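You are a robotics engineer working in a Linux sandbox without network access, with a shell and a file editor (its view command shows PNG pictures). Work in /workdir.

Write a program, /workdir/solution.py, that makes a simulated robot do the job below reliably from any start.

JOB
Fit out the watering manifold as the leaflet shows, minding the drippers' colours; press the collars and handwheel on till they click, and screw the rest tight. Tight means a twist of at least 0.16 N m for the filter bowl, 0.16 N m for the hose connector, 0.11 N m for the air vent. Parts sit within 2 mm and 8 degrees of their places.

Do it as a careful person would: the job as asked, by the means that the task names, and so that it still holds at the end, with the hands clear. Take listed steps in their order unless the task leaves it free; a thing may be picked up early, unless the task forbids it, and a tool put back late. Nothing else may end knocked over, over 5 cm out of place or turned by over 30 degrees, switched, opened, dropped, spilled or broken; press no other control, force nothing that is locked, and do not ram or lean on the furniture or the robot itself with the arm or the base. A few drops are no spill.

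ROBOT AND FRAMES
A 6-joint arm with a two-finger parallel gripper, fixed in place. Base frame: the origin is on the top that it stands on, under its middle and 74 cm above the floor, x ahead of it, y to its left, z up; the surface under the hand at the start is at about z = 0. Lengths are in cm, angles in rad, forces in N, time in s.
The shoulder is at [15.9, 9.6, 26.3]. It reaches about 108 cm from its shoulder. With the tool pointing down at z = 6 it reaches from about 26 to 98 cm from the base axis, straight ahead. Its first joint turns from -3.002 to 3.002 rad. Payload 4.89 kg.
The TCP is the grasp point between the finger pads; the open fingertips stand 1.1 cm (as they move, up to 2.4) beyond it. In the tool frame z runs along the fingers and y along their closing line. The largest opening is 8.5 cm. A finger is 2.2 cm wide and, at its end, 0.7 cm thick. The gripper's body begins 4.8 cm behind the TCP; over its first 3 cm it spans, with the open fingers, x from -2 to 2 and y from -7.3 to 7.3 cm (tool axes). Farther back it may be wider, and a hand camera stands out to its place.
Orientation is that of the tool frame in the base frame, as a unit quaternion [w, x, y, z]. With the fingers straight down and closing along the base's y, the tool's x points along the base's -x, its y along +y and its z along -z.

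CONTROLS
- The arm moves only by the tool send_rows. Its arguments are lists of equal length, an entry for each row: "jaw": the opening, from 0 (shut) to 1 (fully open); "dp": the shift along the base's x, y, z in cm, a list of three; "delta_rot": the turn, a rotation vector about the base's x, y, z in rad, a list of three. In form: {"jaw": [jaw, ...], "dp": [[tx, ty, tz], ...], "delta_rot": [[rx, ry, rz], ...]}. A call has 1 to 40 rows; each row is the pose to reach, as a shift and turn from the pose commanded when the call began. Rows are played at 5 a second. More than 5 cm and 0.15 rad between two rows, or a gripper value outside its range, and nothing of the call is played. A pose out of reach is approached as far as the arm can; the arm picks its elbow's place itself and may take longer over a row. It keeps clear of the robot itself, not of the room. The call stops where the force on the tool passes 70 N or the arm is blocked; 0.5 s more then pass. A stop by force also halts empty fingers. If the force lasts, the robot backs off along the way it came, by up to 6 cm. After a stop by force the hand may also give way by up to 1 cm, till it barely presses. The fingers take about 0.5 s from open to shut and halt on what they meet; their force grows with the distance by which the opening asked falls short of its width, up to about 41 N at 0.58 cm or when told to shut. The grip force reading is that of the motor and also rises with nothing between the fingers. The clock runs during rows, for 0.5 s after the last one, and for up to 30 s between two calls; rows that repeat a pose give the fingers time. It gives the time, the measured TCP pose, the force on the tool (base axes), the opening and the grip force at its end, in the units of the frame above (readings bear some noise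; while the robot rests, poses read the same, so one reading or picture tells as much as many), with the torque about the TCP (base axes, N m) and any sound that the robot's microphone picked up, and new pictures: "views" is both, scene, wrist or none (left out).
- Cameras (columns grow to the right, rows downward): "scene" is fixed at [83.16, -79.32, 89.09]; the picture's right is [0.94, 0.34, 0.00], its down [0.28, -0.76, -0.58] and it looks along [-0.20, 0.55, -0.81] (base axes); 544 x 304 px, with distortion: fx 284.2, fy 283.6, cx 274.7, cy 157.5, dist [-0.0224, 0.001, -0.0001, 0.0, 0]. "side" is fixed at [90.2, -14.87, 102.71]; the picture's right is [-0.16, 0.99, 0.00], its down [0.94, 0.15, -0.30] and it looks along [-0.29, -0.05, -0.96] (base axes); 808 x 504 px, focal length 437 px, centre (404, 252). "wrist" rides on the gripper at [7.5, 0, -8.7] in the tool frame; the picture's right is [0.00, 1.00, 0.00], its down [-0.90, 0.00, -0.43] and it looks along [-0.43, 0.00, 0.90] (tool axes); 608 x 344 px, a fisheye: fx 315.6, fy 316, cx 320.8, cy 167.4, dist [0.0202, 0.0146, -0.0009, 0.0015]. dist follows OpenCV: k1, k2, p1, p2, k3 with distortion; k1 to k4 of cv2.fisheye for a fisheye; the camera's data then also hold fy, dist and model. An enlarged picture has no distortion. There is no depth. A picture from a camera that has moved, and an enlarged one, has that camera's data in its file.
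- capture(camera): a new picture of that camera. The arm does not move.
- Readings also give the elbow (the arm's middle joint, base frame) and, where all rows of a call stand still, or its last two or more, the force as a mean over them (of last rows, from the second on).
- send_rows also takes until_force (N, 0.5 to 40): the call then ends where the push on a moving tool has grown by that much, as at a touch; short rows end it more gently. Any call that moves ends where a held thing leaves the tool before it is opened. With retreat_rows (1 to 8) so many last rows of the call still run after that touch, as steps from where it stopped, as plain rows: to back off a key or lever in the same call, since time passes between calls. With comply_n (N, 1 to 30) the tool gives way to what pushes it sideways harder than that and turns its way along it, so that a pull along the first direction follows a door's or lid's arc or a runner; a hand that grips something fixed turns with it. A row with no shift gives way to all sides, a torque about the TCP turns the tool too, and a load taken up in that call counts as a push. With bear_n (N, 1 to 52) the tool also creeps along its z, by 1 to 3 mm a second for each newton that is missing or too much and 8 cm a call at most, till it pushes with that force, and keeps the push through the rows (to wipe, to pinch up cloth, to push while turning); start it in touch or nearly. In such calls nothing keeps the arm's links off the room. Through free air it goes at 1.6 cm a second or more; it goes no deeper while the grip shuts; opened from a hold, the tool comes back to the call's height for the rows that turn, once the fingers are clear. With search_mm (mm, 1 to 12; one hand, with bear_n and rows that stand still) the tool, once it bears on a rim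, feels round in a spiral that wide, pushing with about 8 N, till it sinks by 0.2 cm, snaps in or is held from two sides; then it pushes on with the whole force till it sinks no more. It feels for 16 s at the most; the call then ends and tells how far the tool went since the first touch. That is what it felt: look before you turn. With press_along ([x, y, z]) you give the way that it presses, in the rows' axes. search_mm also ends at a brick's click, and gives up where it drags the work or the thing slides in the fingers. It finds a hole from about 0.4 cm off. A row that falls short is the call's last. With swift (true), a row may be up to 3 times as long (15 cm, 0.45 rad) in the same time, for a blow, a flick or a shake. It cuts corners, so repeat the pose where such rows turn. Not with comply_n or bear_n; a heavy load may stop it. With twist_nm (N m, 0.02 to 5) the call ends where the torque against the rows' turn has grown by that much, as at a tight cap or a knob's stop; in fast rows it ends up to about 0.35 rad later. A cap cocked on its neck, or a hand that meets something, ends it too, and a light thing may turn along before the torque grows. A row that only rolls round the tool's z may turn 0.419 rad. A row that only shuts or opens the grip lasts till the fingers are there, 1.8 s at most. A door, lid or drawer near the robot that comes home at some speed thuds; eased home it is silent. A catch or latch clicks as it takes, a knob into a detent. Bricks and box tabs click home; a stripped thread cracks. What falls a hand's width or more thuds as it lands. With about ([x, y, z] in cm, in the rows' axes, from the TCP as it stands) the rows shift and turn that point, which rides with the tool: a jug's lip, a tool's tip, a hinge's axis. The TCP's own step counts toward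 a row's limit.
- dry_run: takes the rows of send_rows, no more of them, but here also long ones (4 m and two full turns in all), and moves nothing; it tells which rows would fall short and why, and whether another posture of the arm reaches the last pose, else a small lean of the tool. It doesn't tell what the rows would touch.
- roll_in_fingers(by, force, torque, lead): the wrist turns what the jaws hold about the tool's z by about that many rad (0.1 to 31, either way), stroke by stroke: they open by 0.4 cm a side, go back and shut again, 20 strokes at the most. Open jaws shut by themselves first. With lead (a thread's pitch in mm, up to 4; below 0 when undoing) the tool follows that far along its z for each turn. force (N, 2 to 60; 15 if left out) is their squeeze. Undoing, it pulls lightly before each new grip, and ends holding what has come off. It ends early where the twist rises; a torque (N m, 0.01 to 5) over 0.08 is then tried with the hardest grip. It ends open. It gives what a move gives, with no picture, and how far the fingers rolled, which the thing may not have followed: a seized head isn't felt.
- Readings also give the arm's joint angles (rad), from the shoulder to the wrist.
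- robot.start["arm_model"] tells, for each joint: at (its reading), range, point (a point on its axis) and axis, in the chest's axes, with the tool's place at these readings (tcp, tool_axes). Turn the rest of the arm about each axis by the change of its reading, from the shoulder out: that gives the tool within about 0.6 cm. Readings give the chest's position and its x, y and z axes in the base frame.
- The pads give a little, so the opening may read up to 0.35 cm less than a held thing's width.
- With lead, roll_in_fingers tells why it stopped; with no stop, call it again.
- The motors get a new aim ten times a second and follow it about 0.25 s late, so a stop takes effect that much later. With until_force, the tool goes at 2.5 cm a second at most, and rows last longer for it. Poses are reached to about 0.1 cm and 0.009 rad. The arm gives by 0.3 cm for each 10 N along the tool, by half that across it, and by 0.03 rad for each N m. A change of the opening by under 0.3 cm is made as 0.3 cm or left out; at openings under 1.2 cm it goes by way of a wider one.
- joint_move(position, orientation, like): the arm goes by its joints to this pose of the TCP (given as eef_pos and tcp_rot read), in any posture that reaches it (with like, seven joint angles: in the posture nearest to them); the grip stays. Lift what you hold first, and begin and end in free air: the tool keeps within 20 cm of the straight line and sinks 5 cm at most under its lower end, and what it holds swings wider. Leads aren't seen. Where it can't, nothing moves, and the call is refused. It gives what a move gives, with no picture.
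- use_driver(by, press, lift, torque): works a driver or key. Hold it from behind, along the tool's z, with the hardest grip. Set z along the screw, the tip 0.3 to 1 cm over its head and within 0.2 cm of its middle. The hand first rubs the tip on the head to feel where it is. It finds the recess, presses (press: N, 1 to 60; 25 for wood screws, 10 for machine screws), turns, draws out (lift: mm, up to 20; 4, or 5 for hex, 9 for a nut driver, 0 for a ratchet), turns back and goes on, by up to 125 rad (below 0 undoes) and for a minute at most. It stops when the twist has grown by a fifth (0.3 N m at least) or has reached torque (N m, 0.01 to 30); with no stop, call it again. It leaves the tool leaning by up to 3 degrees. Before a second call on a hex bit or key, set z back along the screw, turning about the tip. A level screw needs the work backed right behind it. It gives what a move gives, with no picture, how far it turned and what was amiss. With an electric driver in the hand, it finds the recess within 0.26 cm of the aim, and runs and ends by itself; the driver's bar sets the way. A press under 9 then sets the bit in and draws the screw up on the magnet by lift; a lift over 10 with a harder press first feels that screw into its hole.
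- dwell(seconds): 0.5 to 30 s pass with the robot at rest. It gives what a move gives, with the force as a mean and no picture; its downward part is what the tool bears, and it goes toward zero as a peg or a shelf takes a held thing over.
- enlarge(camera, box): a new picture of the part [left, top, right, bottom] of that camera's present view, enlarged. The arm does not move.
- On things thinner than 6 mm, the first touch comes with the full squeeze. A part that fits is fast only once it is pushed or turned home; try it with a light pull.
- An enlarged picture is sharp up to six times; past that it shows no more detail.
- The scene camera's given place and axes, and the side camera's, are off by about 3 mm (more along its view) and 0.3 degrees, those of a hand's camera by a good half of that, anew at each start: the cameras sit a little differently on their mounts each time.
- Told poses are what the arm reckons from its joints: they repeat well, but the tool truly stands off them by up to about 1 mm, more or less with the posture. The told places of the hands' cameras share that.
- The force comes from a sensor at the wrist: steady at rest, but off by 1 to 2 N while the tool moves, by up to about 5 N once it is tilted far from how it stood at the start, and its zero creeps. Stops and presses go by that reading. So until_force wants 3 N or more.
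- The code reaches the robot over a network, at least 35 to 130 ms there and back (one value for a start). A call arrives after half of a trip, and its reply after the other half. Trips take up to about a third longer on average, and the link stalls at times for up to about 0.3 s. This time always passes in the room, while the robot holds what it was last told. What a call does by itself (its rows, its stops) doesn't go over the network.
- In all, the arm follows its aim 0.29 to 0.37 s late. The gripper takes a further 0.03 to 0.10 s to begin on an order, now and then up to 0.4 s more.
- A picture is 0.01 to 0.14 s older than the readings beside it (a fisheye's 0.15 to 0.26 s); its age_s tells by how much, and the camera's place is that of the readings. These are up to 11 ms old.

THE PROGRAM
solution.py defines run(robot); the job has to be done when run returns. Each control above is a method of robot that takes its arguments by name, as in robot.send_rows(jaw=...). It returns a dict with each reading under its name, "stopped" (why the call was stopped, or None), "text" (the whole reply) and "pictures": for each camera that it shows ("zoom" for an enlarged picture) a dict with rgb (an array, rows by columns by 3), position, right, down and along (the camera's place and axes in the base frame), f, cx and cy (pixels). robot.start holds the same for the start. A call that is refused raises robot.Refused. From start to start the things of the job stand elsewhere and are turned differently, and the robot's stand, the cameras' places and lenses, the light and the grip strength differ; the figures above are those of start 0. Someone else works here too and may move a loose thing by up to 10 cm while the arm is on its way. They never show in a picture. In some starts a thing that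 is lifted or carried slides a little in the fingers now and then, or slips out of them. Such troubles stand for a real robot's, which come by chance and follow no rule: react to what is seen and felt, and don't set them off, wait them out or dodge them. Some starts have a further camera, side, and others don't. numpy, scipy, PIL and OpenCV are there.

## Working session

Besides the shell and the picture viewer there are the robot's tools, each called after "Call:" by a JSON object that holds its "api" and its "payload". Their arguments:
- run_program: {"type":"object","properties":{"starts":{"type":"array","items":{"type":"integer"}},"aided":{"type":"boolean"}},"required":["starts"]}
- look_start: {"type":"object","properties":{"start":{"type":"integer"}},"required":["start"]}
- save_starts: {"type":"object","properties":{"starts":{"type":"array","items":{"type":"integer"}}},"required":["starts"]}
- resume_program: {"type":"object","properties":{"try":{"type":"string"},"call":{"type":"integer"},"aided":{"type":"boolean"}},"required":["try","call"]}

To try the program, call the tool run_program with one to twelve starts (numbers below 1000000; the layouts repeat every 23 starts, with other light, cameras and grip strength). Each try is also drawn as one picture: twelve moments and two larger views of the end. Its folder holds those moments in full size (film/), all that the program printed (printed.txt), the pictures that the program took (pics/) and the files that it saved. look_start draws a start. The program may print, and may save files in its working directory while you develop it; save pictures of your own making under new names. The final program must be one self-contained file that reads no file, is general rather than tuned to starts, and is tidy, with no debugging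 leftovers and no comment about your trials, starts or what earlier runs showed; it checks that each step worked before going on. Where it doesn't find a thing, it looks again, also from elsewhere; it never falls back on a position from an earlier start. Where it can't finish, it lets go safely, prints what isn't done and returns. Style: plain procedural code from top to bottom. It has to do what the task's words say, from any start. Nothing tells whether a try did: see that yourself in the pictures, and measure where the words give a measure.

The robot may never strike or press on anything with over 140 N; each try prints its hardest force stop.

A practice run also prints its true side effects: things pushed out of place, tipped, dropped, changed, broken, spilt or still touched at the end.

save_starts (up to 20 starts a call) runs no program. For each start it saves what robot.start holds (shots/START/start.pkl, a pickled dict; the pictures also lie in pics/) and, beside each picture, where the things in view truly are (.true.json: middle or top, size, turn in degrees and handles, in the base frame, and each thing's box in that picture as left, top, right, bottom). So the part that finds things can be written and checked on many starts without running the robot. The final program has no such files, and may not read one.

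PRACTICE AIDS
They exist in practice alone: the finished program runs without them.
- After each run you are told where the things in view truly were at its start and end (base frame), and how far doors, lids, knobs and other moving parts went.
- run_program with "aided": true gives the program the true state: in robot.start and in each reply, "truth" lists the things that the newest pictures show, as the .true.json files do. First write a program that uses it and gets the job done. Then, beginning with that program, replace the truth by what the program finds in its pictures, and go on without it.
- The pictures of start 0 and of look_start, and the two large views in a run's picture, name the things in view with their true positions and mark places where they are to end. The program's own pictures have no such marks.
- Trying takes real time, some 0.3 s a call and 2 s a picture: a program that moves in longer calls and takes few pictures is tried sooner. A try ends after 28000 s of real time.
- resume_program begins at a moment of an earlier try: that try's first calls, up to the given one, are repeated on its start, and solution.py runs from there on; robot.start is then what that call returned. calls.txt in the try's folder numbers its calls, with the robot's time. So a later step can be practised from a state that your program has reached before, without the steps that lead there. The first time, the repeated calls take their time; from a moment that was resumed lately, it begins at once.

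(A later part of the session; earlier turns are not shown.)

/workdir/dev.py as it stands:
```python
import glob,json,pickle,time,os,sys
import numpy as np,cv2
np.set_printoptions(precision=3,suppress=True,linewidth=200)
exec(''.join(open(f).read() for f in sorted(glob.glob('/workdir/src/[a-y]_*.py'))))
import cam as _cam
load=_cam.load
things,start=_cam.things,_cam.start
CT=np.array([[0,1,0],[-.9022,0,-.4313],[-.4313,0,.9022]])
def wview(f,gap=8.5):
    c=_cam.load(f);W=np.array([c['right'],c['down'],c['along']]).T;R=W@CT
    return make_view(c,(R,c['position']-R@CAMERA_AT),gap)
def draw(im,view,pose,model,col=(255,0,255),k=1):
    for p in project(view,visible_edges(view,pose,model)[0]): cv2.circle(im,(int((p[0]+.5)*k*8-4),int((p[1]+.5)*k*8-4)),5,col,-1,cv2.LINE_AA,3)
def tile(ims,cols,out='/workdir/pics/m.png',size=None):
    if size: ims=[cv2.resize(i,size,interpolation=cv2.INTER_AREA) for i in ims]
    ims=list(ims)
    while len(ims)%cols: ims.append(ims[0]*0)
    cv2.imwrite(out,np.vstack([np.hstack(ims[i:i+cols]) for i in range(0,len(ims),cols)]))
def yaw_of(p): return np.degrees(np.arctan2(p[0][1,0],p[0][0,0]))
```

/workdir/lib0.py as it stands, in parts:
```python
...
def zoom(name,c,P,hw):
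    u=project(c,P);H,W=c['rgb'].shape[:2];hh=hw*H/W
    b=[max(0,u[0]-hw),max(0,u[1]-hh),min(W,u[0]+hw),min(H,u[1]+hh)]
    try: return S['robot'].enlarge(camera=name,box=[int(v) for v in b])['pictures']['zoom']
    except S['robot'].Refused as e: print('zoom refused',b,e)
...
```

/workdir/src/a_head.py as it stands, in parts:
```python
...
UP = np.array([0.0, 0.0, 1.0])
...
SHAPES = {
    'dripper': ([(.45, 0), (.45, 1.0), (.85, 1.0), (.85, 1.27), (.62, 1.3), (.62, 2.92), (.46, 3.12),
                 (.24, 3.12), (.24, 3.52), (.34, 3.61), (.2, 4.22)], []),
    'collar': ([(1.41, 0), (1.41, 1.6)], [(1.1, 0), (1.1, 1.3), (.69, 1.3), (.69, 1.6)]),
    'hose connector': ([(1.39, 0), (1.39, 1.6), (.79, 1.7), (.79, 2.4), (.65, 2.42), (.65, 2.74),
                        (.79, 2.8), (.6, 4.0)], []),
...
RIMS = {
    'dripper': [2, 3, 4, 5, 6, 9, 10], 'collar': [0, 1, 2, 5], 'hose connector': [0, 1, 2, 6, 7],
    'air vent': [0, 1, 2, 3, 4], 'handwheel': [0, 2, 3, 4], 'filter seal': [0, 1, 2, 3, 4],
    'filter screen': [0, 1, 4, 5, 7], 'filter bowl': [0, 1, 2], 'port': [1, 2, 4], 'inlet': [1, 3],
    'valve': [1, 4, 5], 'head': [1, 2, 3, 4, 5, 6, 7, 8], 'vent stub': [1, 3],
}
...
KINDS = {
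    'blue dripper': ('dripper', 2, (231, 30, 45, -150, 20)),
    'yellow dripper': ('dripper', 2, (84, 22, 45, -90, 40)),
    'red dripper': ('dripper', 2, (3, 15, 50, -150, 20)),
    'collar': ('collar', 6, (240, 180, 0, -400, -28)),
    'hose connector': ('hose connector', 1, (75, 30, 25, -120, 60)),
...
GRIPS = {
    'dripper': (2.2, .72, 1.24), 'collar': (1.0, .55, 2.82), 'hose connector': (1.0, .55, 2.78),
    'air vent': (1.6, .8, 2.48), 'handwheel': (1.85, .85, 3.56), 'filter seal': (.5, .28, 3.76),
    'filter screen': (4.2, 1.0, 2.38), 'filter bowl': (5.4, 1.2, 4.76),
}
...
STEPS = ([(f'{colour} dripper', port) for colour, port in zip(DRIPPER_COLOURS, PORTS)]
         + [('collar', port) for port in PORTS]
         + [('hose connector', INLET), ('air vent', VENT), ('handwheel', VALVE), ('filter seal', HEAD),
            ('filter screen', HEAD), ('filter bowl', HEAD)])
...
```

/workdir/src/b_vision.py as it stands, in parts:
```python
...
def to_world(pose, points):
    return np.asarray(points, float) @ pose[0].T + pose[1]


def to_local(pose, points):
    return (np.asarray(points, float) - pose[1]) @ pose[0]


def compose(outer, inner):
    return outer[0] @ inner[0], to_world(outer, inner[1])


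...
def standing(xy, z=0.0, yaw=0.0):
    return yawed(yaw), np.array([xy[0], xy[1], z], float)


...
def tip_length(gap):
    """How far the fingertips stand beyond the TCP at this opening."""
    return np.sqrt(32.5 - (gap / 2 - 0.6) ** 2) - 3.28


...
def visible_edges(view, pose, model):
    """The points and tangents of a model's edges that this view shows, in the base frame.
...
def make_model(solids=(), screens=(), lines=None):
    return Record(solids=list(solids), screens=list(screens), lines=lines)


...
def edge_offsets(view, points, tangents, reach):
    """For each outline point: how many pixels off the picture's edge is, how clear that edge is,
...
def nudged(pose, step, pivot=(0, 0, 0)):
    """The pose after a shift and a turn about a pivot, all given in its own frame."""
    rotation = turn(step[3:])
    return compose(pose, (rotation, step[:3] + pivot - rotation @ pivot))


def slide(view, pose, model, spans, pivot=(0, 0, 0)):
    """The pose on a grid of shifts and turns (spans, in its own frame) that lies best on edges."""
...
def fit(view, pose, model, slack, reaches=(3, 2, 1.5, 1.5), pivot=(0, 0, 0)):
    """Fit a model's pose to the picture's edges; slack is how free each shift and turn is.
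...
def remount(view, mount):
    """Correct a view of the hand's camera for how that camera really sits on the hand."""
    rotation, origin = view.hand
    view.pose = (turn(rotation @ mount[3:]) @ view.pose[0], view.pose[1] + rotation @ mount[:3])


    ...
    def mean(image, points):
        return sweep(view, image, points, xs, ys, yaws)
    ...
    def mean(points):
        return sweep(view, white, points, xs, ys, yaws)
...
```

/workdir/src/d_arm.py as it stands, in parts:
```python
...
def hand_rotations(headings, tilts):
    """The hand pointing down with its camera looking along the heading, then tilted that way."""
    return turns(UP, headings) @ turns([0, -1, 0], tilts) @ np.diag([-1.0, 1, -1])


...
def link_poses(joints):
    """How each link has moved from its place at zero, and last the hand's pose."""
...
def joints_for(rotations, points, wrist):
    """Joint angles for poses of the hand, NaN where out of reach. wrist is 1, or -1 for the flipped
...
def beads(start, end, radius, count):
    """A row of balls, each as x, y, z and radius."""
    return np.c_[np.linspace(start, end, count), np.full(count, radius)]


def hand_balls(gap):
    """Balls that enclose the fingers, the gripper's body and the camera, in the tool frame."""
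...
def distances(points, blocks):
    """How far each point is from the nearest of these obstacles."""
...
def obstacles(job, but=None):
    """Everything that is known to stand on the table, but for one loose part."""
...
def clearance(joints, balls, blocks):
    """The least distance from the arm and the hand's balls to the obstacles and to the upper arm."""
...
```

Call:
{"api": "run_program", "payload": {"starts": [230,233,238,245]}}

```text
start 230: the program ran to its end; ended at 1023 s after 522 calls; force stops 0; side effects: none; picture: runs/024_start230/film.png
truly, at the start (base frame, cm): watering manifold middle [69.9, -33.2, 3.4], turned -37.0 degrees; blue dripper middle [50.6, 2.3, 2.7], turned -56.0 degrees; yellow dripper middle [48.3, 5.8, 2.7], turned -56.0 degrees; red dripper middle [46.0, 9.3, 2.7], turned -56.0 degrees; red dripper middle [49.6, 11.7, 2.7], turned -56.0 degrees; blue dripper middle [54.3, 4.7, 2.7], turned -56.0 degrees; yellow dripper middle [51.9, 8.2, 2.7], turned -56.0 degrees; filter seal middle [65.3, -47.3, 0.4], turned -32.0 degrees; filter screen middle [83.8, -29.0, 2.5], turned -28.0 degrees; locking collar middle [33.4, -5.3, 0.8], turned -51.0 degrees; locking collar middle [36.3, -14.4, 0.8], turned -66.0 degrees; locking collar middle [51.4, -22.9, 0.8], turned -52.0 degrees; locking collar middle [39.4, -8.8, 0.8], turned -36.0 degrees; locking collar middle [44.0, -23.5, 0.8], turned -66.0 degrees; locking collar middle [43.7, -16.4, 0.8], turned -43.0 degrees; filter bowl middle [101.1, -32.1, 3.9], turned -60.0 degrees
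truly, at the end (base frame, cm): watering manifold middle [69.9, -33.2, 3.4], turned -36.0 degrees; blue dripper middle [59.4, -29.7, 5.7], turned -78.0 degrees; yellow dripper middle [62.8, -32.2, 5.7], turned -93.0 degrees; red dripper middle [69.6, -37.1, 5.7], turned -93.0 degrees; red dripper middle [66.2, -34.7, 5.7], turned -93.0 degrees; blue dripper middle [72.9, -39.7, 5.7], turned -93.0 degrees; yellow dripper middle [76.3, -42.1, 5.7], turned -92.0 degrees; filter seal middle [74.6, -31.5, 5.2], turned -23.0 degrees; filter screen middle [74.6, -31.5, 7.9], turned -35.0 degrees; locking collar middle [76.3, -42.1, 4.6], turned -57.0 degrees; locking collar middle [72.9, -39.6, 4.6], turned -57.0 degrees; locking collar middle [66.1, -34.7, 4.6], turned -42.0 degrees; locking collar middle [69.5, -37.1, 4.6], turned -43.0 degrees; locking collar middle [59.4, -29.7, 4.6], turned -57.0 degrees; locking collar middle [62.8, -32.2, 4.6], turned -33.0 degrees; filter bowl middle [74.6, -31.4, 7.5], turned -29.0 degrees
ides; the commanded pose is now the measured one']
    off [array([-0.123, -0.003]), array([-0.035, -0.029])] [-1.093  1.441 -8.089]
    push 16 803.5 [ 68.593 -27.204   4.091] F [-2.6  0.7 16.2] gap 3.56  
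      heard snap 806.2
    push 22 806.2 [ 68.558 -27.2     3.99 ] F [-9.1  5.9 32.9] gap 3.56  
  inspect [-0.067  0.043  0.13 ] 0.72 1.0
== 15 filter seal call 437 t 810.4
  again [1.48]
  gripped filter seal [ 65.334 -47.269   0.   ] gap 2.84 4.4 [0.32 0.48 2.26] tilt 0.01 1.576
  seat [ 74.617 -31.479  -0.   ] 0.51 [ 0.034  0.018 -0.   ] 0.52
  held [-0.006  0.     2.59 ] [-0.055  0.022  2.59 ] 0.5 [-0.022  0.024  2.499] -0.013 0.74
    down 834.9 [ 74.688 -31.443   5.77 ] F [0.  0.5 1.2] gap 3.76  
    push 10 838.9 [ 74.698 -31.503   4.81 ] F [0.5 0.2 1. ] gap 3.8 STOP 
    off [array([-0.066, -0.007]), array([-0.032, -0.006])] [-0.476  0.255 -0.999]
    push 20 841.4 [ 74.688 -31.508   4.74 ] F [-4.3  4.  14.4] gap 3.8  
  inspect [-0.055 -0.022  0.189] 0.81 0.91
== 16 filter screen call 464 t 845.1
  again [np.float32(1.31)]
  gripped filter screen [ 83.86  -28.937   0.   ] gap 2.32 42.7 [0.23 0.81 1.1 ] tilt 0.01 1.578
  seat [ 74.604 -31.477  -0.   ] 0.54 [ 0.027  0.011 -0.   ] 0.4
  held [0.028 0.    5.61 ] [0.013 0.024 5.61 ] 0.3 [0.133 0.033 5.391] -0.001 0.49
    push 10 867.7 [ 74.639 -31.509   5.36 ] F [-1.2  2.5  9.2] gap 2.32  
    off [array([-0.038, -0.066]), array([ 0.082, -0.057])] [ 1.441  2.302 -9.217]
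    push 20 870.2 [ 74.702 -31.509   5.36 ] F [-6.6  5.3 23.8] gap 2.32  
  inspect [-0.058  0.022  0.187] 0.64 0.49
== 17 filter bowl call 487 t 874.3
  again [1.5]
  gripped filter bowl [101.358 -31.962   0.   ] gap 4.81 43.2 [0.5  2.69 0.66] tilt 0.8 0.86
  set down [ 51.064 -23.038  -0.029]
  again [1.53]
  gripped filter bowl [ 50.924 -23.158   0.   ] gap 4.81 42.8 [0.14 0.77 1.13] tilt 0.0 1.573
  seat [ 74.594 -31.454  -0.   ] 0.56 [ 0.025 -0.039  0.   ] 0.43
  held [0.038 0.    6.31 ] [-0.036  0.044  6.31 ] 0.73 [0.015 0.028 6.141] -0.003 0.86
    down 924.1 [ 74.58  -31.518   5.26 ] F [0.5 0.5 0.6] gap 4.81  
    push 10 927.5 [ 74.621 -31.438   4.25 ] F [0.4 0.3 1.5] gap 4.81 STOP 
    off [array([0.03 , 0.005]), array([ 0.081, -0.011])] [ 0.337  0.365 -1.501]
    roll 994.7 [ 74.616 -31.449   3.88 ] F [0.45 0.29 0.6 ] gap 7.07  {'fingers rolled': 17.279, 'strokes': 7}
    roll 1019.3 [ 74.639 -31.391   3.91 ] F [0.61 0.84 0.82] gap 7.07 STOP {'fingers rolled': 1.379, 'strokes': 3}
  inspect [0.01  0.027 0.222] 0.83 0.58

start 233: the program ran to its end; ended at 971 s after 534 calls; force stops 0; side effects: none; picture: runs/024_start233/film.png
truly, at the start (base frame, cm): watering manifold middle [69.1, -26.9, 3.4], turned -26.0 degrees; blue dripper middle [48.6, 1.1, 2.7], turned -68.0 degrees; yellow dripper middle [47.0, 5.0, 2.7], turned -68.0 degrees; red dripper middle [45.5, 8.9, 2.7], turned -68.0 degrees; red dripper middle [49.6, 10.5, 2.7], turned -68.0 degrees; blue dripper middle [52.7, 2.7, 2.7], turned -68.0 degrees; yellow dripper middle [51.1, 6.6, 2.7], turned -68.0 degrees; filter seal middle [79.4, -46.5, 0.4], turned -32.0 degrees; filter screen middle [87.7, -35.5, 2.5], turned -35.0 degrees; locking collar middle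 [31.7, -9.1, 0.8], turned -12.0 degrees; locking collar middle [40.9, -25.4, 0.8], turned -31.0 degrees; locking collar middle [50.3, -17.5, 0.8], turned -29.0 degrees; locking collar middle [38.3, -1.9, 0.8], turned -46.0 degrees; locking collar middle [45.0, -3.5, 0.8], turned -43.0 degrees; locking collar middle [53.6, -7.3, 0.8], turned -66.0 degrees; filter bowl middle [98.9, -33.2, 3.9], turned -50.0 degrees
truly, at the end (base frame, cm): watering manifold middle [69.1, -26.9, 3.4], turned -25.0 degrees; blue dripper middle [58.1, -25.5, 5.7], turned -93.0 degrees; yellow dripper middle [77.1, -34.5, 5.7], turned -94.0 degrees; red dripper middle [69.5, -30.9, 5.7], turned -94.0 degrees; red dripper middle [65.7, -29.1, 5.7], turned -108.0 degrees; blue dripper middle [73.3, -32.7, 5.7], turned -94.0 degrees; yellow dripper middle [61.9, -27.3, 5.7], turned -93.0 degrees; filter seal middle [73.5, -24.3, 5.3], turned -28.0 degrees; filter screen middle [73.5, -24.3, 7.9], turned -31.0 degrees; locking collar middle [77.1, -34.5, 4.6], turned -9.0 degrees; locking collar middle [58.1, -25.4, 4.6], turned -26.0 degrees; locking collar middle [61.9, -27.3, 4.6], turned -32.0 degrees; locking collar middle [73.3, -32.7, 4.6], turned -56.0 degrees; locking collar middle [69.5, -30.9, 4.6], turned -54.0 degrees; locking collar middle [65.7, -29.1, 4.6], turned -76.0 degrees; filter bowl middle [98.9, -33.2, 3.9], turned -50.0 degrees
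0.01 1.566
  seat [ 66.637 -21.239  -0.   ] 0.54 [ 0.08  -0.036  0.   ] 0.5
  held [ 0.009 -0.     3.32 ] [0.043 0.056 3.32 ] 0.49 [0.104 0.039 3.195] -0.004 0.73
    push 10 864.4 [ 66.675 -21.235   4.89 ] F [0.5 0.9 0.4] gap 3.56 STOP 
      stopped stopped in row 10: it sank and bears again, or is held from two sides; the commanded pose is now the measured one 871.0 [ 66.61 -21.21   7.46]
    search 871.0 [ 66.68  -21.171   4.14 ] F [0.51 0.41 7.66] gap 3.56 STOP 
       ['stopped in row 10: it sank and bears again, or is held from two sides; the commanded pose is now the measured one']
    off [array([-0.035,  0.091]), array([0.026, 0.074])] [-0.288  0.686 -7.652]
    push 16 873.5 [ 66.72 -21.2    4.14] F [-0.3 -0.1  1.6] gap 3.56 STOP 
    push 22 876.5 [ 66.737 -21.216   4.12 ] F [-6.3  3.1 21.6] gap 3.56  
      heard snap 879.7
    push 28 879.7 [ 66.737 -21.227   3.85 ] F [-10.    7.   40.7] gap 3.56  
  inspect [-0.043  0.061  0.111] 0.8 1.0
== 15 filter seal call 471 t 884.2
  again [1.62]
  gripped filter seal [ 79.461 -46.383   0.   ] gap 2.76 4.3 [ 0.18 -0.18  1.55] tilt 0.0 1.571
  seat [ 73.45  -24.237   0.   ] 0.54 [ 0.028 -0.002  0.   ] 0.55
  held [ 0.035 -0.     2.58 ] [0.02  0.075 2.58 ] 0.48 [0.053 0.075 2.497] -0.01 0.69
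    down 909.9 [ 73.43  -24.213   5.9  ] F [0.3 0.3 0.6] gap 3.72  
    push 10 918.5 [ 73.519 -24.208   5.1  ] F [1.4 0.  1.1] gap 3.77 STOP 
    off [array([-0.013,  0.054]), array([0.02 , 0.053])] [-1.067  0.904 -1.103]
    push 20 921.8 [ 73.523 -24.25    4.84 ] F [1.3 0.4 1.5] gap 3.77 STOP 
  inspect [0.029 0.01  0.238] 0.44 0.89
== 16 filter screen call 501 t 925.1
  again [np.float32(1.39)]
  gripped filter screen [ 87.744 -35.458   0.   ] gap 2.37 52.4 [0.32 0.65 0.06] tilt 0.0 1.567
  seat [ 73.44  -24.237   0.   ] 0.52 [ 0.018 -0.012  0.   ] 0.35
  held [-0.014 -0.     5.6  ] [-0.011  0.019  5.6  ] 0.43 [0.036 0.014 5.513] -0.001 0.64
    push 10 957.2 [ 73.479 -24.27    5.41 ] F [0.5 0.  0.8] gap 2.37 STOP 
    off [array([-0.042, -0.036]), array([ 0.005, -0.041])] [-0.382  0.318 -0.802]
    push 20 959.8 [ 73.483 -24.28    5.41 ] F [-4.8  2.4 17.4] gap 2.37  
  inspect [-0.022  0.036  0.177] 0.6 0.35
== 17 filter bowl call 530 t 964.2
SETBACK there is no free way for the hand
== 17 filter bowl call 531 t 966.3
SETBACK there is no free way for the hand
== 17 filter bowl call 532 t 967.8
SETBACK there is no free way for the hand
== 17 filter bowl call 533 t 969.2
SETBACK there is no free way for the hand

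start 238: the program ran to its end; ended at 487 s after 351 calls; force stops 0; side effects: none; picture: runs/024_start238/film.png
truly, at the start (base frame, cm): watering manifold middle [34.0, 8.6, 3.4], turned -62.0 degrees; blue dripper middle [15.2, 35.1, 2.7], turned -34.0 degrees; yellow dripper middle [11.8, 37.4, 2.7], turned -34.0 degrees; red dripper middle [8.3, 39.7, 2.7], turned -34.0 degrees; red dripper middle [10.7, 43.4, 2.7], turned -34.0 degrees; blue dripper middle [17.7, 38.7, 2.7], turned -34.0 degrees; yellow dripper middle [14.2, 41.1, 2.7], turned -34.0 degrees; filter seal middle [45.8, -11.1, 0.4], turned -21.0 degrees; filter screen middle [59.0, 4.2, 2.5], turned -36.0 degrees; locking collar middle [-4.8, 25.5, 0.8], turned -74.0 degrees; locking collar middle [3.7, 21.0, 0.8], turned -35.0 degrees; locking collar middle [13.0, 15.5, 0.8], turned -6.0 degrees; locking collar middle [3.4, 35.0, 0.8], turned -31.0 degrees; locking collar middle [18.4, 22.2, 0.8], turned -53.0 degrees; locking collar middle [27.1, 31.5, 0.8], turned -45.0 degrees; filter bowl middle [62.9, 9.4, 3.9], turned -57.0 degrees
truly, at the end (base frame, cm): watering manifold middle [34.0, 8.6, 3.4], turned -62.0 degrees; blue dripper middle [34.0, 1.4, 5.7], turned -110.0 degrees; yellow dripper middle [36.0, -2.3, 5.7], turned -125.0 degrees; red dripper middle [32.0, 5.1, 5.7], turned -126.0 degrees; red dripper middle [30.1, 8.8, 5.7], turned -111.0 degrees; blue dripper middle [26.1, 16.2, 5.7], turned -81.0 degrees; yellow dripper middle [28.0, 12.5, 5.7], turned -96.0 degrees; filter seal middle [45.8, -11.1, 0.4], turned -21.0 degrees; filter screen middle [59.0, 4.2, 2.5], turned -36.0 degrees; locking collar middle [32.0, 5.1, 4.6], turned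 178.0 degrees; locking collar middle [34.0, 1.4, 4.6], turned -82.0 degrees; locking collar middle [15.0, 35.0, 2.4], turned 24.0 degrees; locking collar middle [28.1, 12.5, 4.6], turned -108.0 degrees; locking collar middle [30.1, 8.8, 4.6], turned -99.0 degrees; locking collar middle [26.1, 16.2, 4.6], turned -76.0 degrees; filter bowl middle [62.9, 9.4, 3.9], turned -57.0 degrees
088  8.859  0.   ] 0.54 [ 0.043 -0.062  0.   ] 0.47
  held [-0.013 -0.     2.84 ] [-0.014  0.057  2.84 ] 0.78 [-0.023  0.057  2.843] -0.004 0.8
    down 338.5 [30.161  8.818  5.   ] F [-0.2 -0.2  0.5] gap 2.67  
    push 10 345.8 [30.091  8.878  3.89 ] F [ 0.5 -0.5  2.3] gap 2.67 STOP 
    off [array([0.084, 0.016]), array([0.076, 0.016])] [-0.659  0.207 -2.305]
      heard snap 348.1
    push 16 348.1 [30.126  8.815  3.78 ] F [-0.1 -0.2  1.5] gap 2.67 STOP 
  inspect [ 0.03  -0.021  0.042] 0.72 0.51
== 9 collar call 252 t 351.6
  again [1.54]
  gripped collar [-4.815 25.568 -0.   ] gap 2.73 46.9 [-0.55 -0.3   0.44] tilt 0.0 -1.573
  seat [32.096  5.171  0.   ] 0.58 [ 0.027 -0.031  0.   ] 0.45
  held [0.015 0.    2.87 ] [0.039 0.042 2.87 ] 0.73 [0.021 0.042 2.895] -0.001 0.78
    down 378.1 [32.11   5.148  5.03 ] F [-0.2 -0.3  0.5] gap 2.73  
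    push 10 382.0 [32.11   5.118  3.9  ] F [-0.2 -0.6  0.2] gap 2.67 STOP 
    off [array([-0.037,  0.003]), array([-0.055,  0.003])] [-0.538 -0.331 -0.201]
      heard snap 384.3
    push 16 384.3 [32.11   5.138  3.78 ] F [-0.5 -0.6  0.9] gap 2.67 STOP 
  inspect [ 0.022 -0.028  0.022] 0.71 0.46
== 10 collar call 277 t 387.7
  again [1.42]
  gripped collar [ 3.781 21.114 -0.   ] gap 2.76 46.9 [-0.07 -0.8   0.57] tilt 0.0 -1.567
  seat [34.083  1.435  0.   ] 0.57 [ 0.033 -0.044  0.   ] 0.46
  held [-0.029  0.     2.83 ] [-0.056  0.053  2.83 ] 0.75 [-0.078  0.053  2.855] -0.004 0.78
    down 414.6 [34.076  1.472  5.01 ] F [-0.3 -0.6  0.8] gap 2.76  
    push 10 422.9 [34.116  1.382  3.91 ] F [ 0.5 -1.   3.6] gap 2.76 STOP 
    off [array([-0.002,  0.022]), array([-0.024,  0.022])] [-0.957  0.538 -3.606]
    push 16 424.9 [34.106  1.382  3.91 ] F [ 0.5 -0.9  3. ] gap 2.76 STOP 
      heard snap 427.5
    push 22 427.5 [34.068  1.413  3.8  ] F [-0.1 -0.7  1.2] gap 2.76 STOP 
  inspect [-0.012 -0.028  0.043] 0.73 0.3
== 11 collar call 308 t 431.0
  again [1.62]
  gripped collar [13.034 15.546 -0.   ] gap 2.76 46.4 [-1.08 -0.75  0.11] tilt 0.2 -1.735
  set down [14.973 35.018  1.61 ]
  again [1.06]
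  moved [14.973 35.018  0.   ] [15.334 34.193  0.   ]
  again [1.06]
SETBACK the fingers have met something beside the collar
== 11 collar call 331 t 462.9
  again [1.05]
SETBACK the fingers have met something beside the collar
== 11 collar call 337 t 470.1
  again [1.07]
SETBACK the fingers have met something beside the collar
== 11 collar call 344 t 478.4
  again [1.09]
SETBACK the fingers have met something beside the collar

start 245: the program ran to its end; ended at 423 s after 283 calls; force stops 0; side effects: none; picture: runs/024_start245/film.png
truly, at the start (base frame, cm): watering manifold middle [32.2, -2.1, 3.4], turned -90.0 degrees; blue dripper middle [37.8, 31.8, 2.7], turned -102.0 degrees; yellow dripper middle [38.6, 35.9, 2.7], turned -102.0 degrees; red dripper middle [39.5, 40.0, 2.7], turned -102.0 degrees; red dripper middle [43.8, 39.1, 2.7], turned -102.0 degrees; blue dripper middle [42.1, 30.9, 2.7], turned -102.0 degrees; yellow dripper middle [43.0, 35.0, 2.7], turned -102.0 degrees; filter seal middle [18.1, -11.5, 0.4], turned -61.0 degrees; filter screen middle [40.7, -20.4, 2.5], turned -92.0 degrees; locking collar middle [19.4, 43.3, 0.8], turned -70.0 degrees; locking collar middle [11.9, 26.7, 0.8], turned -86.0 degrees; locking collar middle [22.0, 19.9, 0.8], turned -75.0 degrees; locking collar middle [26.2, 44.1, 0.8], turned -81.0 degrees; locking collar middle [17.0, 23.6, 0.8], turned -86.0 degrees; locking collar middle [28.7, 21.1, 0.8], turned -68.0 degrees; filter bowl middle [37.8, -32.1, 3.9], turned -118.0 degrees
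truly, at the end (base frame, cm): watering manifold middle [32.2, -2.1, 3.4], turned -90.0 degrees; blue dripper middle [28.7, 8.4, 5.7], turned -146.0 degrees; yellow dripper middle [28.7, 4.2, 5.7], turned -162.0 degrees; red dripper middle [28.7, 0.0, 5.7], turned -176.0 degrees; red dripper middle [28.8, -4.2, 5.7], turned -176.0 degrees; blue dripper middle [42.6, 39.8, 2.3], turned -97.0 degrees; yellow dripper middle [42.9, 35.0, 2.7], turned -102.0 degrees; filter seal middle [18.1, -11.5, 0.4], turned -61.0 degrees; filter screen middle [40.7, -20.4, 2.5], turned -92.0 degrees; locking collar middle [19.4, 43.3, 0.8], turned -70.0 degrees; locking collar middle [11.9, 26.7, 0.8], turned -86.0 degrees; locking collar middle [22.0, 19.9, 0.8], turned -75.0 degrees; locking collar middle [26.2, 44.1, 0.8], turned -81.0 degrees; locking collar middle [17.0, 23.6, 0.8], turned -86.0 degrees; locking collar middle [28.7, 21.1, 0.8], turned -68.0 degrees; filter bowl middle [37.8, -32.1, 3.9], turned -118.0 degrees
-0.133  0.002  3.955] -0.002 0.69
    push 10 69.2 [28.676  8.402  3.61 ] F [0.1 0.  0.9] gap 1.24 STOP 
    off [array([-0.02 ,  0.049]), array([-0.053,  0.048])] [ 0.052  0.086 -0.9  ]
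    push 20 71.4 [28.676  8.402  3.61 ] F [-0.5  0.  -0.2] gap 1.24 STOP 
  inspect [ 0.001 -0.008  0.017] 0.62 0.99
== 1 yellow dripper call 54 t 75.0
  again [1.47]
  gripped yellow dripper [38.57  35.907  0.6  ] gap 1.24 47.0 [-0.17 -0.05  0.27] tilt 0.0 -1.573
  seat [28.726  4.277  0.   ] 0.51 [-0.02  -0.009  0.   ] 0.33
  held [ 0.006 -0.     3.9  ] [-0.012  0.005  3.9  ] 0.64 [-0.035  0.005  3.925] -0.001 0.66
    push 10 106.8 [28.719  4.24   3.63 ] F [-0.4 -0.3  0.5] gap 1.24 STOP 
    off [array([-0.042,  0.04 ]), array([-0.065,  0.04 ])] [-0.498 -0.07  -0.497]
    push 20 109.0 [28.719  4.24   3.64 ] F [-0.3  0.3  0.3] gap 1.24 STOP 
  inspect [-0.017  0.005  0.029] 0.63 0.93
== 2 red dripper call 82 t 112.7
  again [1.51]
  gripped red dripper [39.382 40.019  0.6  ] gap 1.24 46.6 [-0.23 -0.37  0.21] tilt 0.01 -1.567
  seat [28.783  0.064  0.   ] 0.5 [-0.017 -0.     0.   ] 0.29
  held [-0.007 -0.     3.93 ] [0.038 0.013 3.93 ] 0.48 [-0.066  0.012  4.016] -0.009 0.7
    push 10 140.7 [28.787  0.1    3.64 ] F [ 1.  -1.   0.9] gap 1.24 STOP 
    off [array([ 0.037, -0.023]), array([-0.068, -0.024])] [ 0.359  1.369 -0.899]
    push 20 142.9 [28.787  0.1    3.64 ] F [ 0.3 -0.5  1.4] gap 1.24 STOP 
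  inspect [-0.049  0.004  0.047] 0.57 0.99
== 3 red dripper call 104 t 146.5
  again [1.55]
  gripped red dripper [43.704 39.148  0.6  ] gap 1.2 46.8 [ 0.12 -0.06  0.34] tilt 0.0 -1.571
  seat [28.805 -4.139  0.   ] 0.5 [-0.008 -0.018  0.   ] 0.26
  held [0.038 0.    3.87 ] [0.03  0.003 3.87 ] 0.58 [-0.03   0.002  3.943] -0.001 0.7
    push 10 182.3 [28.857 -4.089  3.63 ] F [-0.5 -1.1  1.3] gap 1.2 STOP 
    off [array([ 0.107, -0.015]), array([ 0.046, -0.015])] [-0.979  0.697 -1.306]
    push 20 184.7 [28.867 -4.079  3.62 ] F [ 0.4 -0.6  0.8] gap 1.2 STOP 
  inspect [ 0.008  0.009 -0.007] 0.6 0.97
== 4 blue dripper call 134 t 188.3
  again [1.65]
  gripped blue dripper [42.014 30.856  0.6  ] gap 1.24 46.5 [ 0.13 -0.48  0.97] tilt 0.2 -1.405
  set down [39.001 40.044  1.62 ]
  again []
  moved [39.001 40.044  0.   ] None
SETBACK no blue dripper is to be seen
== 4 blue dripper call 193 t 283.8
SETBACK no blue dripper is to be seen
== 4 blue dripper call 223 t 330.7
SETBACK no blue dripper is to be seen
== 4 blue dripper call 253 t 376.5
SETBACK no blue dripper is to be seen
```

```bash
cd /workdir && cat >> dev.py <<'E'
def state(run,call):
    f=glob.glob(f'/workdir/runs/{run}*/state_{call}.pkl')[0]
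    return Record(**pickle.load(open(f,'rb')))
E
grep -h "dry" runs/024_start233/printed.txt | head -5; cat > t13.py <<'E'
from dev import *
job=state('024_start233',530)
part=[p for p in job.loose if p.kind=='filter bowl'][0]
print(part.pose[1],job.leaflet[1],yaw_of(job.leaflet),job.manifold[1],[(p.kind,p.pose[1]) for p in job.loose])
g=to_world(part.pose,5.4*UP)
print('radial',np.degrees(np.arctan2(g[1],g[0]-6)))
for t in (.5,.65,.8,.95,1.1,1.25,1.4):
    H=np.radians(np.arange(-90,60,7.5))
    R=hand_rotations(H,np.full(len(H),t)); P=g-R[:,:,2]*(tip_length(4.76)-1.2)
    st=P[:,None]-R[:,None,:,2]*np.array([5.85,3,0])[:,None]
    J=joints_for(np.repeat(R[:,None],3,1),st,1); ok=np.isfinite(J).all((1,2))
    room=clearance(J[ok],hand_balls(6.56),obstacles(job,but=part)).min(1) if ok.any() else []
    print(t,[(int(np.degrees(h)),round(float(r),1)) for h,r in zip(H[ok],room)])
E
python3 t13.py
```

```text
[ 99.001 -33.071  -0.   ] [ 77.417 -14.701  -0.   ] -49.25537768065235 [ 69.13  -26.846   0.   ] [('filter bowl', array([ 99.001, -33.071,  -0.   ]))]
radial -19.575139806104872
0.5 [(-59, -4.2), (-52, -2.9), (-45, -2.3), (-37, -2.7), (-29, -2.0), (-22, -2.4), (-14, -2.2), (-7, -1.6), (0, -1.0), (7, -1.0), (14, -1.1), (22, -0.7)]
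0.65 [(-67, -6.8), (-59, -5.3), (-52, -3.8), (-45, -3.8), (-37, -3.0), (-29, -3.1), (-22, -2.9), (-14, -2.2), (-7, -1.6), (0, -1.2), (7, -1.3), (14, -1.2), (22, -0.7), (29, -0.3)]
0.8 [(-67, -7.9), (-59, -6.4), (-52, -4.9), (-45, -4.4), (-37, -3.6), (-29, -3.9), (-22, -3.0), (-14, -2.5), (-7, -1.6), (0, -1.4), (7, -1.5), (14, -1.3), (22, -0.7), (29, -0.2), (37, 0.5)]
0.95 [(-67, -9.0), (-59, -7.4), (-52, -5.9), (-45, -5.1), (-37, -4.5), (-29, -4.2), (-22, -3.7), (-14, -4.2), (-7, -3.3), (0, -1.7), (7, -1.7), (14, -1.5), (22, -0.8), (29, -0.1), (37, 0.7)]
1.1 [(-67, -10.1), (-59, -8.5), (-52, -6.9), (-45, -5.8), (-37, -5.2), (-29, -5.7), (-22, -4.9), (-14, -5.5), (-7, -4.4), (0, -3.8), (7, -3.9), (14, -3.1), (22, -1.2), (29, -0.1), (37, 0.5)]
1.25 [(-59, -10.2), (-52, -7.9), (-45, -6.6), (-37, -5.7), (-29, -5.8), (-22, -5.7), (-14, -6.0), (-7, -4.7), (0, -5.4), (7, -4.9), (14, -2.8), (22, -1.5), (29, -1.5)]
1.4 [(-45, -7.4), (-37, -6.2), (-29, -6.2), (-22, -6.2), (-14, -6.2), (-7, -6.1), (0, -6.1), (7, -6.0), (14, -5.9)]
```

```bash
cd /workdir && cat >> t13.py <<'E'
for t,h in ((.5,7),(.65,22),(.8,37),(.4,0)):
    R=hand_rotations(np.radians(h),t); P=g-R[:,2]*(tip_length(4.76)-1.2)
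    for back in (5.85,0):
        J=joints_for(R,P-back*R[:,2],1); L=link_poses(J)
        groups = [(6, hand_balls(6.56)), (2, beads((6, 1, 68.8), (6, 15.8, 68.8), 6, 4)), (2, beads((6, .7, 74), (6, .7, 104), 5, 6)),
              (3, beads((6, -1.3, 108), (6, 12.7, 108), 5, 4)), (4, beads((5, 13.4, 108), (17, 13.4, 108), 5, 3)),
              (4, beads((16, 11.4, 108), (16, 15.4, 108), 5, 2))]
        out=[]
        for l,b in groups:
            p=to_world(L[l],b[:,:3]); d=distances(p,obstacles(job,but=part))-b[:,3]; k=d.argmin()
            if d[k]<1: out.append((l,round(d[k],1),to_local(job.leaflet,p[k]).round(1)))
        print(t,h,back,J,out)
E
python3 t13.py | tail -8; python3 - <<'E'
import cv2
a=cv2.imread('/workdir/runs/024_start233/film.png'); cv2.imwrite('/workdir/pics/m.png',a[600:,:640])
E
```

```text
0.5 7 5.85 [-0.576  1.161  0.789  2.346  1.257 -0.635] []
0.5 7 0 [-0.556  1.313  0.612  2.327  1.265 -0.615] [(6, np.float64(-1.0), array([22.1,  5.2,  8.7]))]
0.65 22 5.85 [-0.645  1.185  0.802  2.361  1.026 -0.923] []
0.65 22 0 [-0.61   1.333  0.622  2.349  1.039 -0.885] [(6, np.float64(-0.8), array([21.9,  3.2,  8.3]))]
0.8 37 5.85 [-0.705  1.288  0.632  2.14   0.795 -1.26 ] []
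0.8 37 0 [-0.659  1.429  0.454  2.147  0.806 -1.198] [(6, np.float64(0.4), array([22.5,  2.2,  8.8]))]
0.4 0 5.85 [-0.542  1.193  0.674  2.215  1.369 -0.506] [(6, np.float64(0.4), array([21.8,  5.4, 14.9]))]
0.4 0 0 [-0.528  1.345  0.501  2.197  1.373 -0.493] [(6, np.float64(-1.0), array([21.6,  5.1, 13.8]))]
```

View /workdir/pics/m.png

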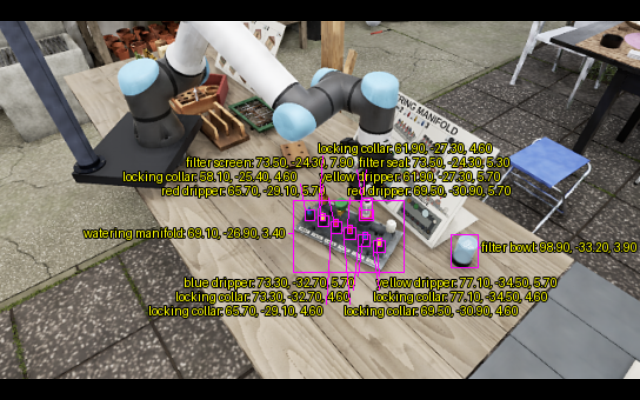

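```bash
cd /workdir && for d in runs/024_*; do echo $d; grep -E "moved|stopped|quality|dry|survey|NO SNAP|heard [^s]|search " $d/printed.txt | cut -c1-150 | head -12; grep -B1 "heard snap" $d/printed.txt | grep -c push; grep -A1 "heard snap" $d/printed.txt | grep -oE "(push|search|down) [0-9]+" | tr '\n' ' '; echo; done; grep -h "^  held" runs/024_*/printed.txt | awk '{print}' | cut -c1-120 | sort -k11 | awk 'NR%6==0'
```

```text
runs/024_start230
  moved [ 88.069 -56.256   0.   ] [ 87.827 -54.803   0.   ]
      stopped stopped in row 10: it sank and bears again, or is held from two sides; the commanded pose is now the measured one 800.9 [ 68.48 -27.19  
    search 800.9 [ 68.573 -27.194   4.131] F [1.17 1.43 8.08] gap 3.56 STOP 
       ['stopped in row 10: it sank and bears again, or is held from two sides; the commanded pose is now the measured one']
6
push 22 push 28 push 22 push 16 push 28 push 28 push 22 
runs/024_start233
      stopped stopped in row 10: it sank and bears again, or is held from two sides; the commanded pose is now the measured one 415.8 [ 69.48 -30.73  
    search 415.8 [ 69.549 -30.742   3.891] F [-0.04  1.19  7.19] gap 2.81 STOP 
       ['stopped in row 10: it sank and bears again, or is held from two sides; the commanded pose is now the measured one']
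      stopped stopped in row 10: it sank and bears again, or is held from two sides; the commanded pose is now the measured one 871.0 [ 66.61 -21.21  
    search 871.0 [ 66.68  -21.171   4.14 ] F [0.51 0.41 7.66] gap 3.56 STOP 
       ['stopped in row 10: it sank and bears again, or is held from two sides; the commanded pose is now the measured one']
3
push 22 push 28 push 10 push 16 push 16 push 16 push 28 
runs/024_start238
  moved [14.973 35.018  0.   ] [15.334 34.193  0.   ]
2
push 10 push 22 push 16 push 16 push 22 
runs/024_start245
  moved [39.001 40.044  0.   ] None
0

  held [-0.01  0.    3.92] [0.053 0.046 3.92 ] 0.56 [0.014 0.047 3.962] -0.002 0.63
  held [ 0.006 -0.     3.97 ] [-0.014  0.019  3.97 ] 0.56 [-0.046  0.019  3.984] -0.006 0.63
  held [-0.001 -0.     3.97 ] [-0.007  0.021  3.97 ] 0.59 [-0.003  0.021  3.935] -0.007 0.61
  held [0.003 0.    2.82 ] [-0.035  0.024  2.82 ] 0.71 [-0.042  0.025  2.823] -0.004 0.71
  held [-0.007 -0.     3.93 ] [0.038 0.013 3.93 ] 0.48 [-0.066  0.012  4.016] -0.009 0.7
  held [-0.029  0.     2.82 ] [-0.074  0.013  2.82 ] 0.68 [-0.1    0.014  2.836] -0.011 0.75
  held [0.015 0.    2.87 ] [0.039 0.042 2.87 ] 0.73 [0.021 0.042 2.895] -0.001 0.78
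  held [ 0.05 -0.    3.93] [0.039 0.041 3.93 ] 0.57 [0.065 0.041 3.897] 0.001 0.6
```

```bash
cd /workdir && cat > t14.py <<'E'
from dev import *
import dev,re
from collections import defaultdict
HOME={'dripper':3.6,'collar':3.8,'hose connector':3.8,'air vent':3.8,'handwheel':4.1,'filter seal':4.8,'filter screen':5.4,'filter bowl':3.6}
def collect(dirs):
    obs=defaultdict(list)
    for d in dirs:
        st=pickle.load(open(glob.glob(d+'/state_*.pkl')[0],'rb'))
        log=open(d+'/log.txt' if os.path.exists(d+'/log.txt') else d+'/printed.txt').read()
        steps=[b for b in log.split('== ')[1:] if '  held' in b and 'inspect' in b]
        Z=sorted(glob.glob(d+'/pics/*zoom.png'))[-2*len(steps):]
        for k,b in enumerate(steps):
            n=int(b.split()[0]); kind,at=STEPS[n]; shape=KINDS[kind][0]
            nums=lambda s:np.array(re.findall(r'-?\d+\.\d*',s),float)
            held=nums(re.search(r'  held (.*)',b)[1]); seat=nums(re.search(r'  seat (.*)',b)[1])[:3]
            gap=float(re.findall(r'gap (\S+)',b)[0])
            v=wview(Z[2*k],gap); remount(v,st['mount'])
            if shape=='filter seal': v.focal=v.focal*[gap/3.76,1]; v.gap=3.76
            obs[shape].append((v,compose(v.hand,(np.diag([-1.,1,-1]),held[3:6])),'held'))
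            v=wview(Z[2*k+1],GRIPS[shape][2]+.9); remount(v,st['mount'])
            obs[shape].append((v,standing(seat,HOME[shape]),'seat'))
    return obs
if __name__=='__main__':
  obs=collect(['runs/023_start11','runs/024_start230','runs/024_start233','runs/024_start238'])
  ims=[]
  for shape,L in obs.items():
    model=make_model([(shape,standing((0,0)))])
    if shape=='filter bowl': RIMS[shape]=[0,1,2,3,4]
    L=L[:16]
    P=[fit(v,slide(v,p,model,(.3,.3,0,0,0,0)),model,(.3,.3,0,0,0,0),(5,3,2,2)) for v,p,t in L]
    print(shape,np.round([q for p,q in P],2))
    k=int(np.argmax([q for p,q in P][1::2]))*2+1
    v=L[k][0]; im=v.rgb[:,:,::-1].copy(); im=cv2.resize(im,(608,608)); draw(im,v,P[k][0],model,k=608/v.size[0]); ims.append(im[54:554,104:504])
  tile(ims,4)
E
python3 t14.py
```

```text
collar [0.64 0.46 0.59 0.5  0.73 0.56 0.77 0.45 0.75 0.56 0.7  0.47 0.76 0.67 0.78 0.64]
hose connector [0.5  0.55 0.53 0.56 0.57 0.59]
air vent [0.45 0.32 0.43 0.35 0.45 0.4 ]
handwheel [0.38 0.5  0.36 0.43 0.45 0.56]
filter seal [0.41 0.37 0.51 0.38 0.46 0.3 ]
filter screen [0.21 0.34 0.34 0.34 0.42 0.35]
filter bowl [0.4  0.4  0.43 0.34]
dripper [0.62 0.58 0.64 0.58 0.6  0.59 0.6  0.59 0.61 0.62 0.56 0.6  0.52 0.6  0.59 0.54]
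```

View /workdir/pics/m.png

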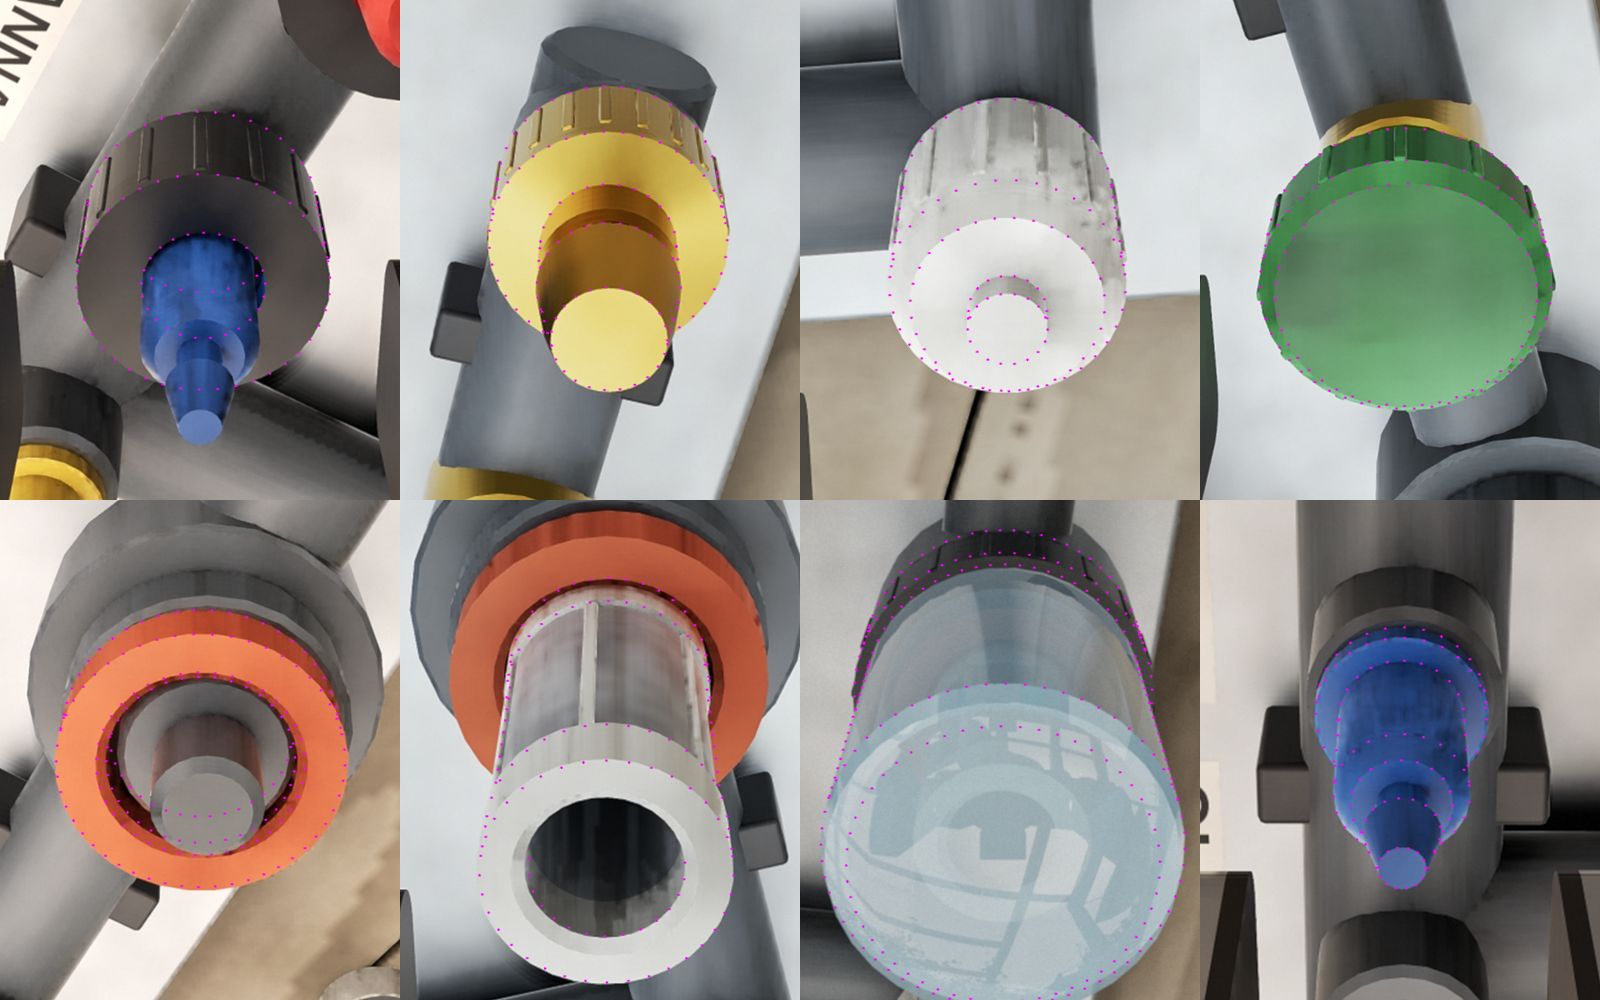

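```bash
cd /workdir && cat > t15.py <<'E'
from t14 import *
obs=collect(['runs/023_start11','runs/024_start230','runs/024_start233','runs/024_start238'])
RIMS['filter bowl']=[0,1,2,3,4]
SHAPES['filter bowl'][0][-2:]=[(2.4,7.3),(2.2,7.75)]
for shape,L in obs.items():
    model=make_model([(shape,standing((0,0)))]); L=L[:16]
    P=[fit(v,slide(v,p,model,(.3,.3,0,0,0,0)),model,(.3,.3,0,0,0,0),(5,3,2,2))[0] for v,p,t in L]
    no=len(SHAPES[shape][0]); prof=np.array(SHAPES[shape][0]+SHAPES[shape][1],float); orig=prof.copy(); n=len(prof)
    for reach in (6,5,4,3,2,2):
        A=[];b=[];w=[]
        for k,((v,_,t),p) in enumerate(zip(L,P)):
            pts,tan=visible_edges(v,p,model); off,cl,g=edge_offsets(v,pts,tan,reach); g=g@p[0]
            loc=to_local(p,pts); r=np.hypot(loc[:,0],loc[:,1]); gr=(g[:,:2]*loc[:,:2]).sum(1)/r
            d=np.hypot(r[:,None]-prof[:,0],loc[:,2:]-prof[:,1]); i=d.argmin(1); on=d.min(1)<1e-3
            M=np.zeros((len(pts),2*n+2*len(L))); idx=np.arange(len(pts))
            M[idx,2*i]=gr; M[idx,2*i+1]=g[:,2]; M[:,2*n+2*k:2*n+2*k+2]=g[:,:2]
            A.append(M[on]);b.append(off[on]);w.append(cl[on])
        A,b,w=np.vstack(A),np.concatenate(b),np.concatenate(w); x=np.zeros(A.shape[1])
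        S=np.diag(np.r_[np.tile([1/.03**2,1/.02**2],n),np.full(2*len(L),1/.1**2)]); pr=np.r_[(prof-orig).ravel(),np.zeros(2*len(L))]
        for _ in range(4):
            W=.3*w/(1+((b-A@x)/(.35*reach))**2); x=np.linalg.solve(A.T@(A*W[:,None])+S,A.T@(W*b)-S@pr)
        prof+=x[:2*n].reshape(-1,2)
        P=[nudged(p,np.r_[x[2*n+2*k:2*n+2*k+2],0,0,0,0]) for k,p in enumerate(P)]
        SHAPES[shape]=([tuple(q) for q in prof[:no]],[tuple(q) for q in prof[no:]])
    Q=[fit(v,p,model,(.3,.3,0,0,0,0),(3,2,2))[1] for (v,_,t),p in zip(L,P)]
    print(shape,np.round(np.mean(Q),2),[(i,prof[i].round(2).tolist()) for i in RIMS[shape]])
E
python3 t15.py
```

```text
collar 0.7 [(0, [1.41, -0.0]), (1, [1.41, 1.6]), (2, [1.12, 0.01]), (5, [0.69, 1.6])]
hose connector 0.76 [(0, [1.4, -0.01]), (1, [1.4, 1.61]), (2, [0.8, 1.7]), (6, [0.8, 2.8]), (7, [0.61, 4.02])]
air vent 0.6 [(0, [1.26, -0.01]), (1, [1.27, 2.39]), (2, [1.01, 2.81]), (3, [0.4, 2.91]), (4, [0.4, 3.31])]
handwheel 0.66 [(0, [1.1, -0.0]), (2, [1.79, 1.39]), (3, [1.79, 2.29]), (4, [1.6, 2.52])]
filter seal 0.64 [(0, [1.91, -0.01]), (1, [1.91, 0.79]), (2, [1.31, 0.03]), (3, [1.26, 0.67]), (4, [1.38, 0.8])]
filter screen 0.54 [(0, [1.21, -0.0]), (1, [1.21, 0.8]), (4, [1.21, 4.2]), (5, [1.21, 5.01]), (7, [0.75, 4.89])]
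filter bowl 0.52 [(0, [2.58, 0.0]), (1, [2.58, 1.61]), (2, [2.39, 1.63]), (3, [2.42, 7.28]), (4, [2.2, 7.74])]
dripper 0.66 [(2, [0.86, 1.02]), (3, [0.86, 1.28]), (4, [0.62, 1.31]), (5, [0.63, 2.89]), (6, [0.46, 3.11]), (9, [0.34, 3.61]), (10, [0.2, 4.21])]
```

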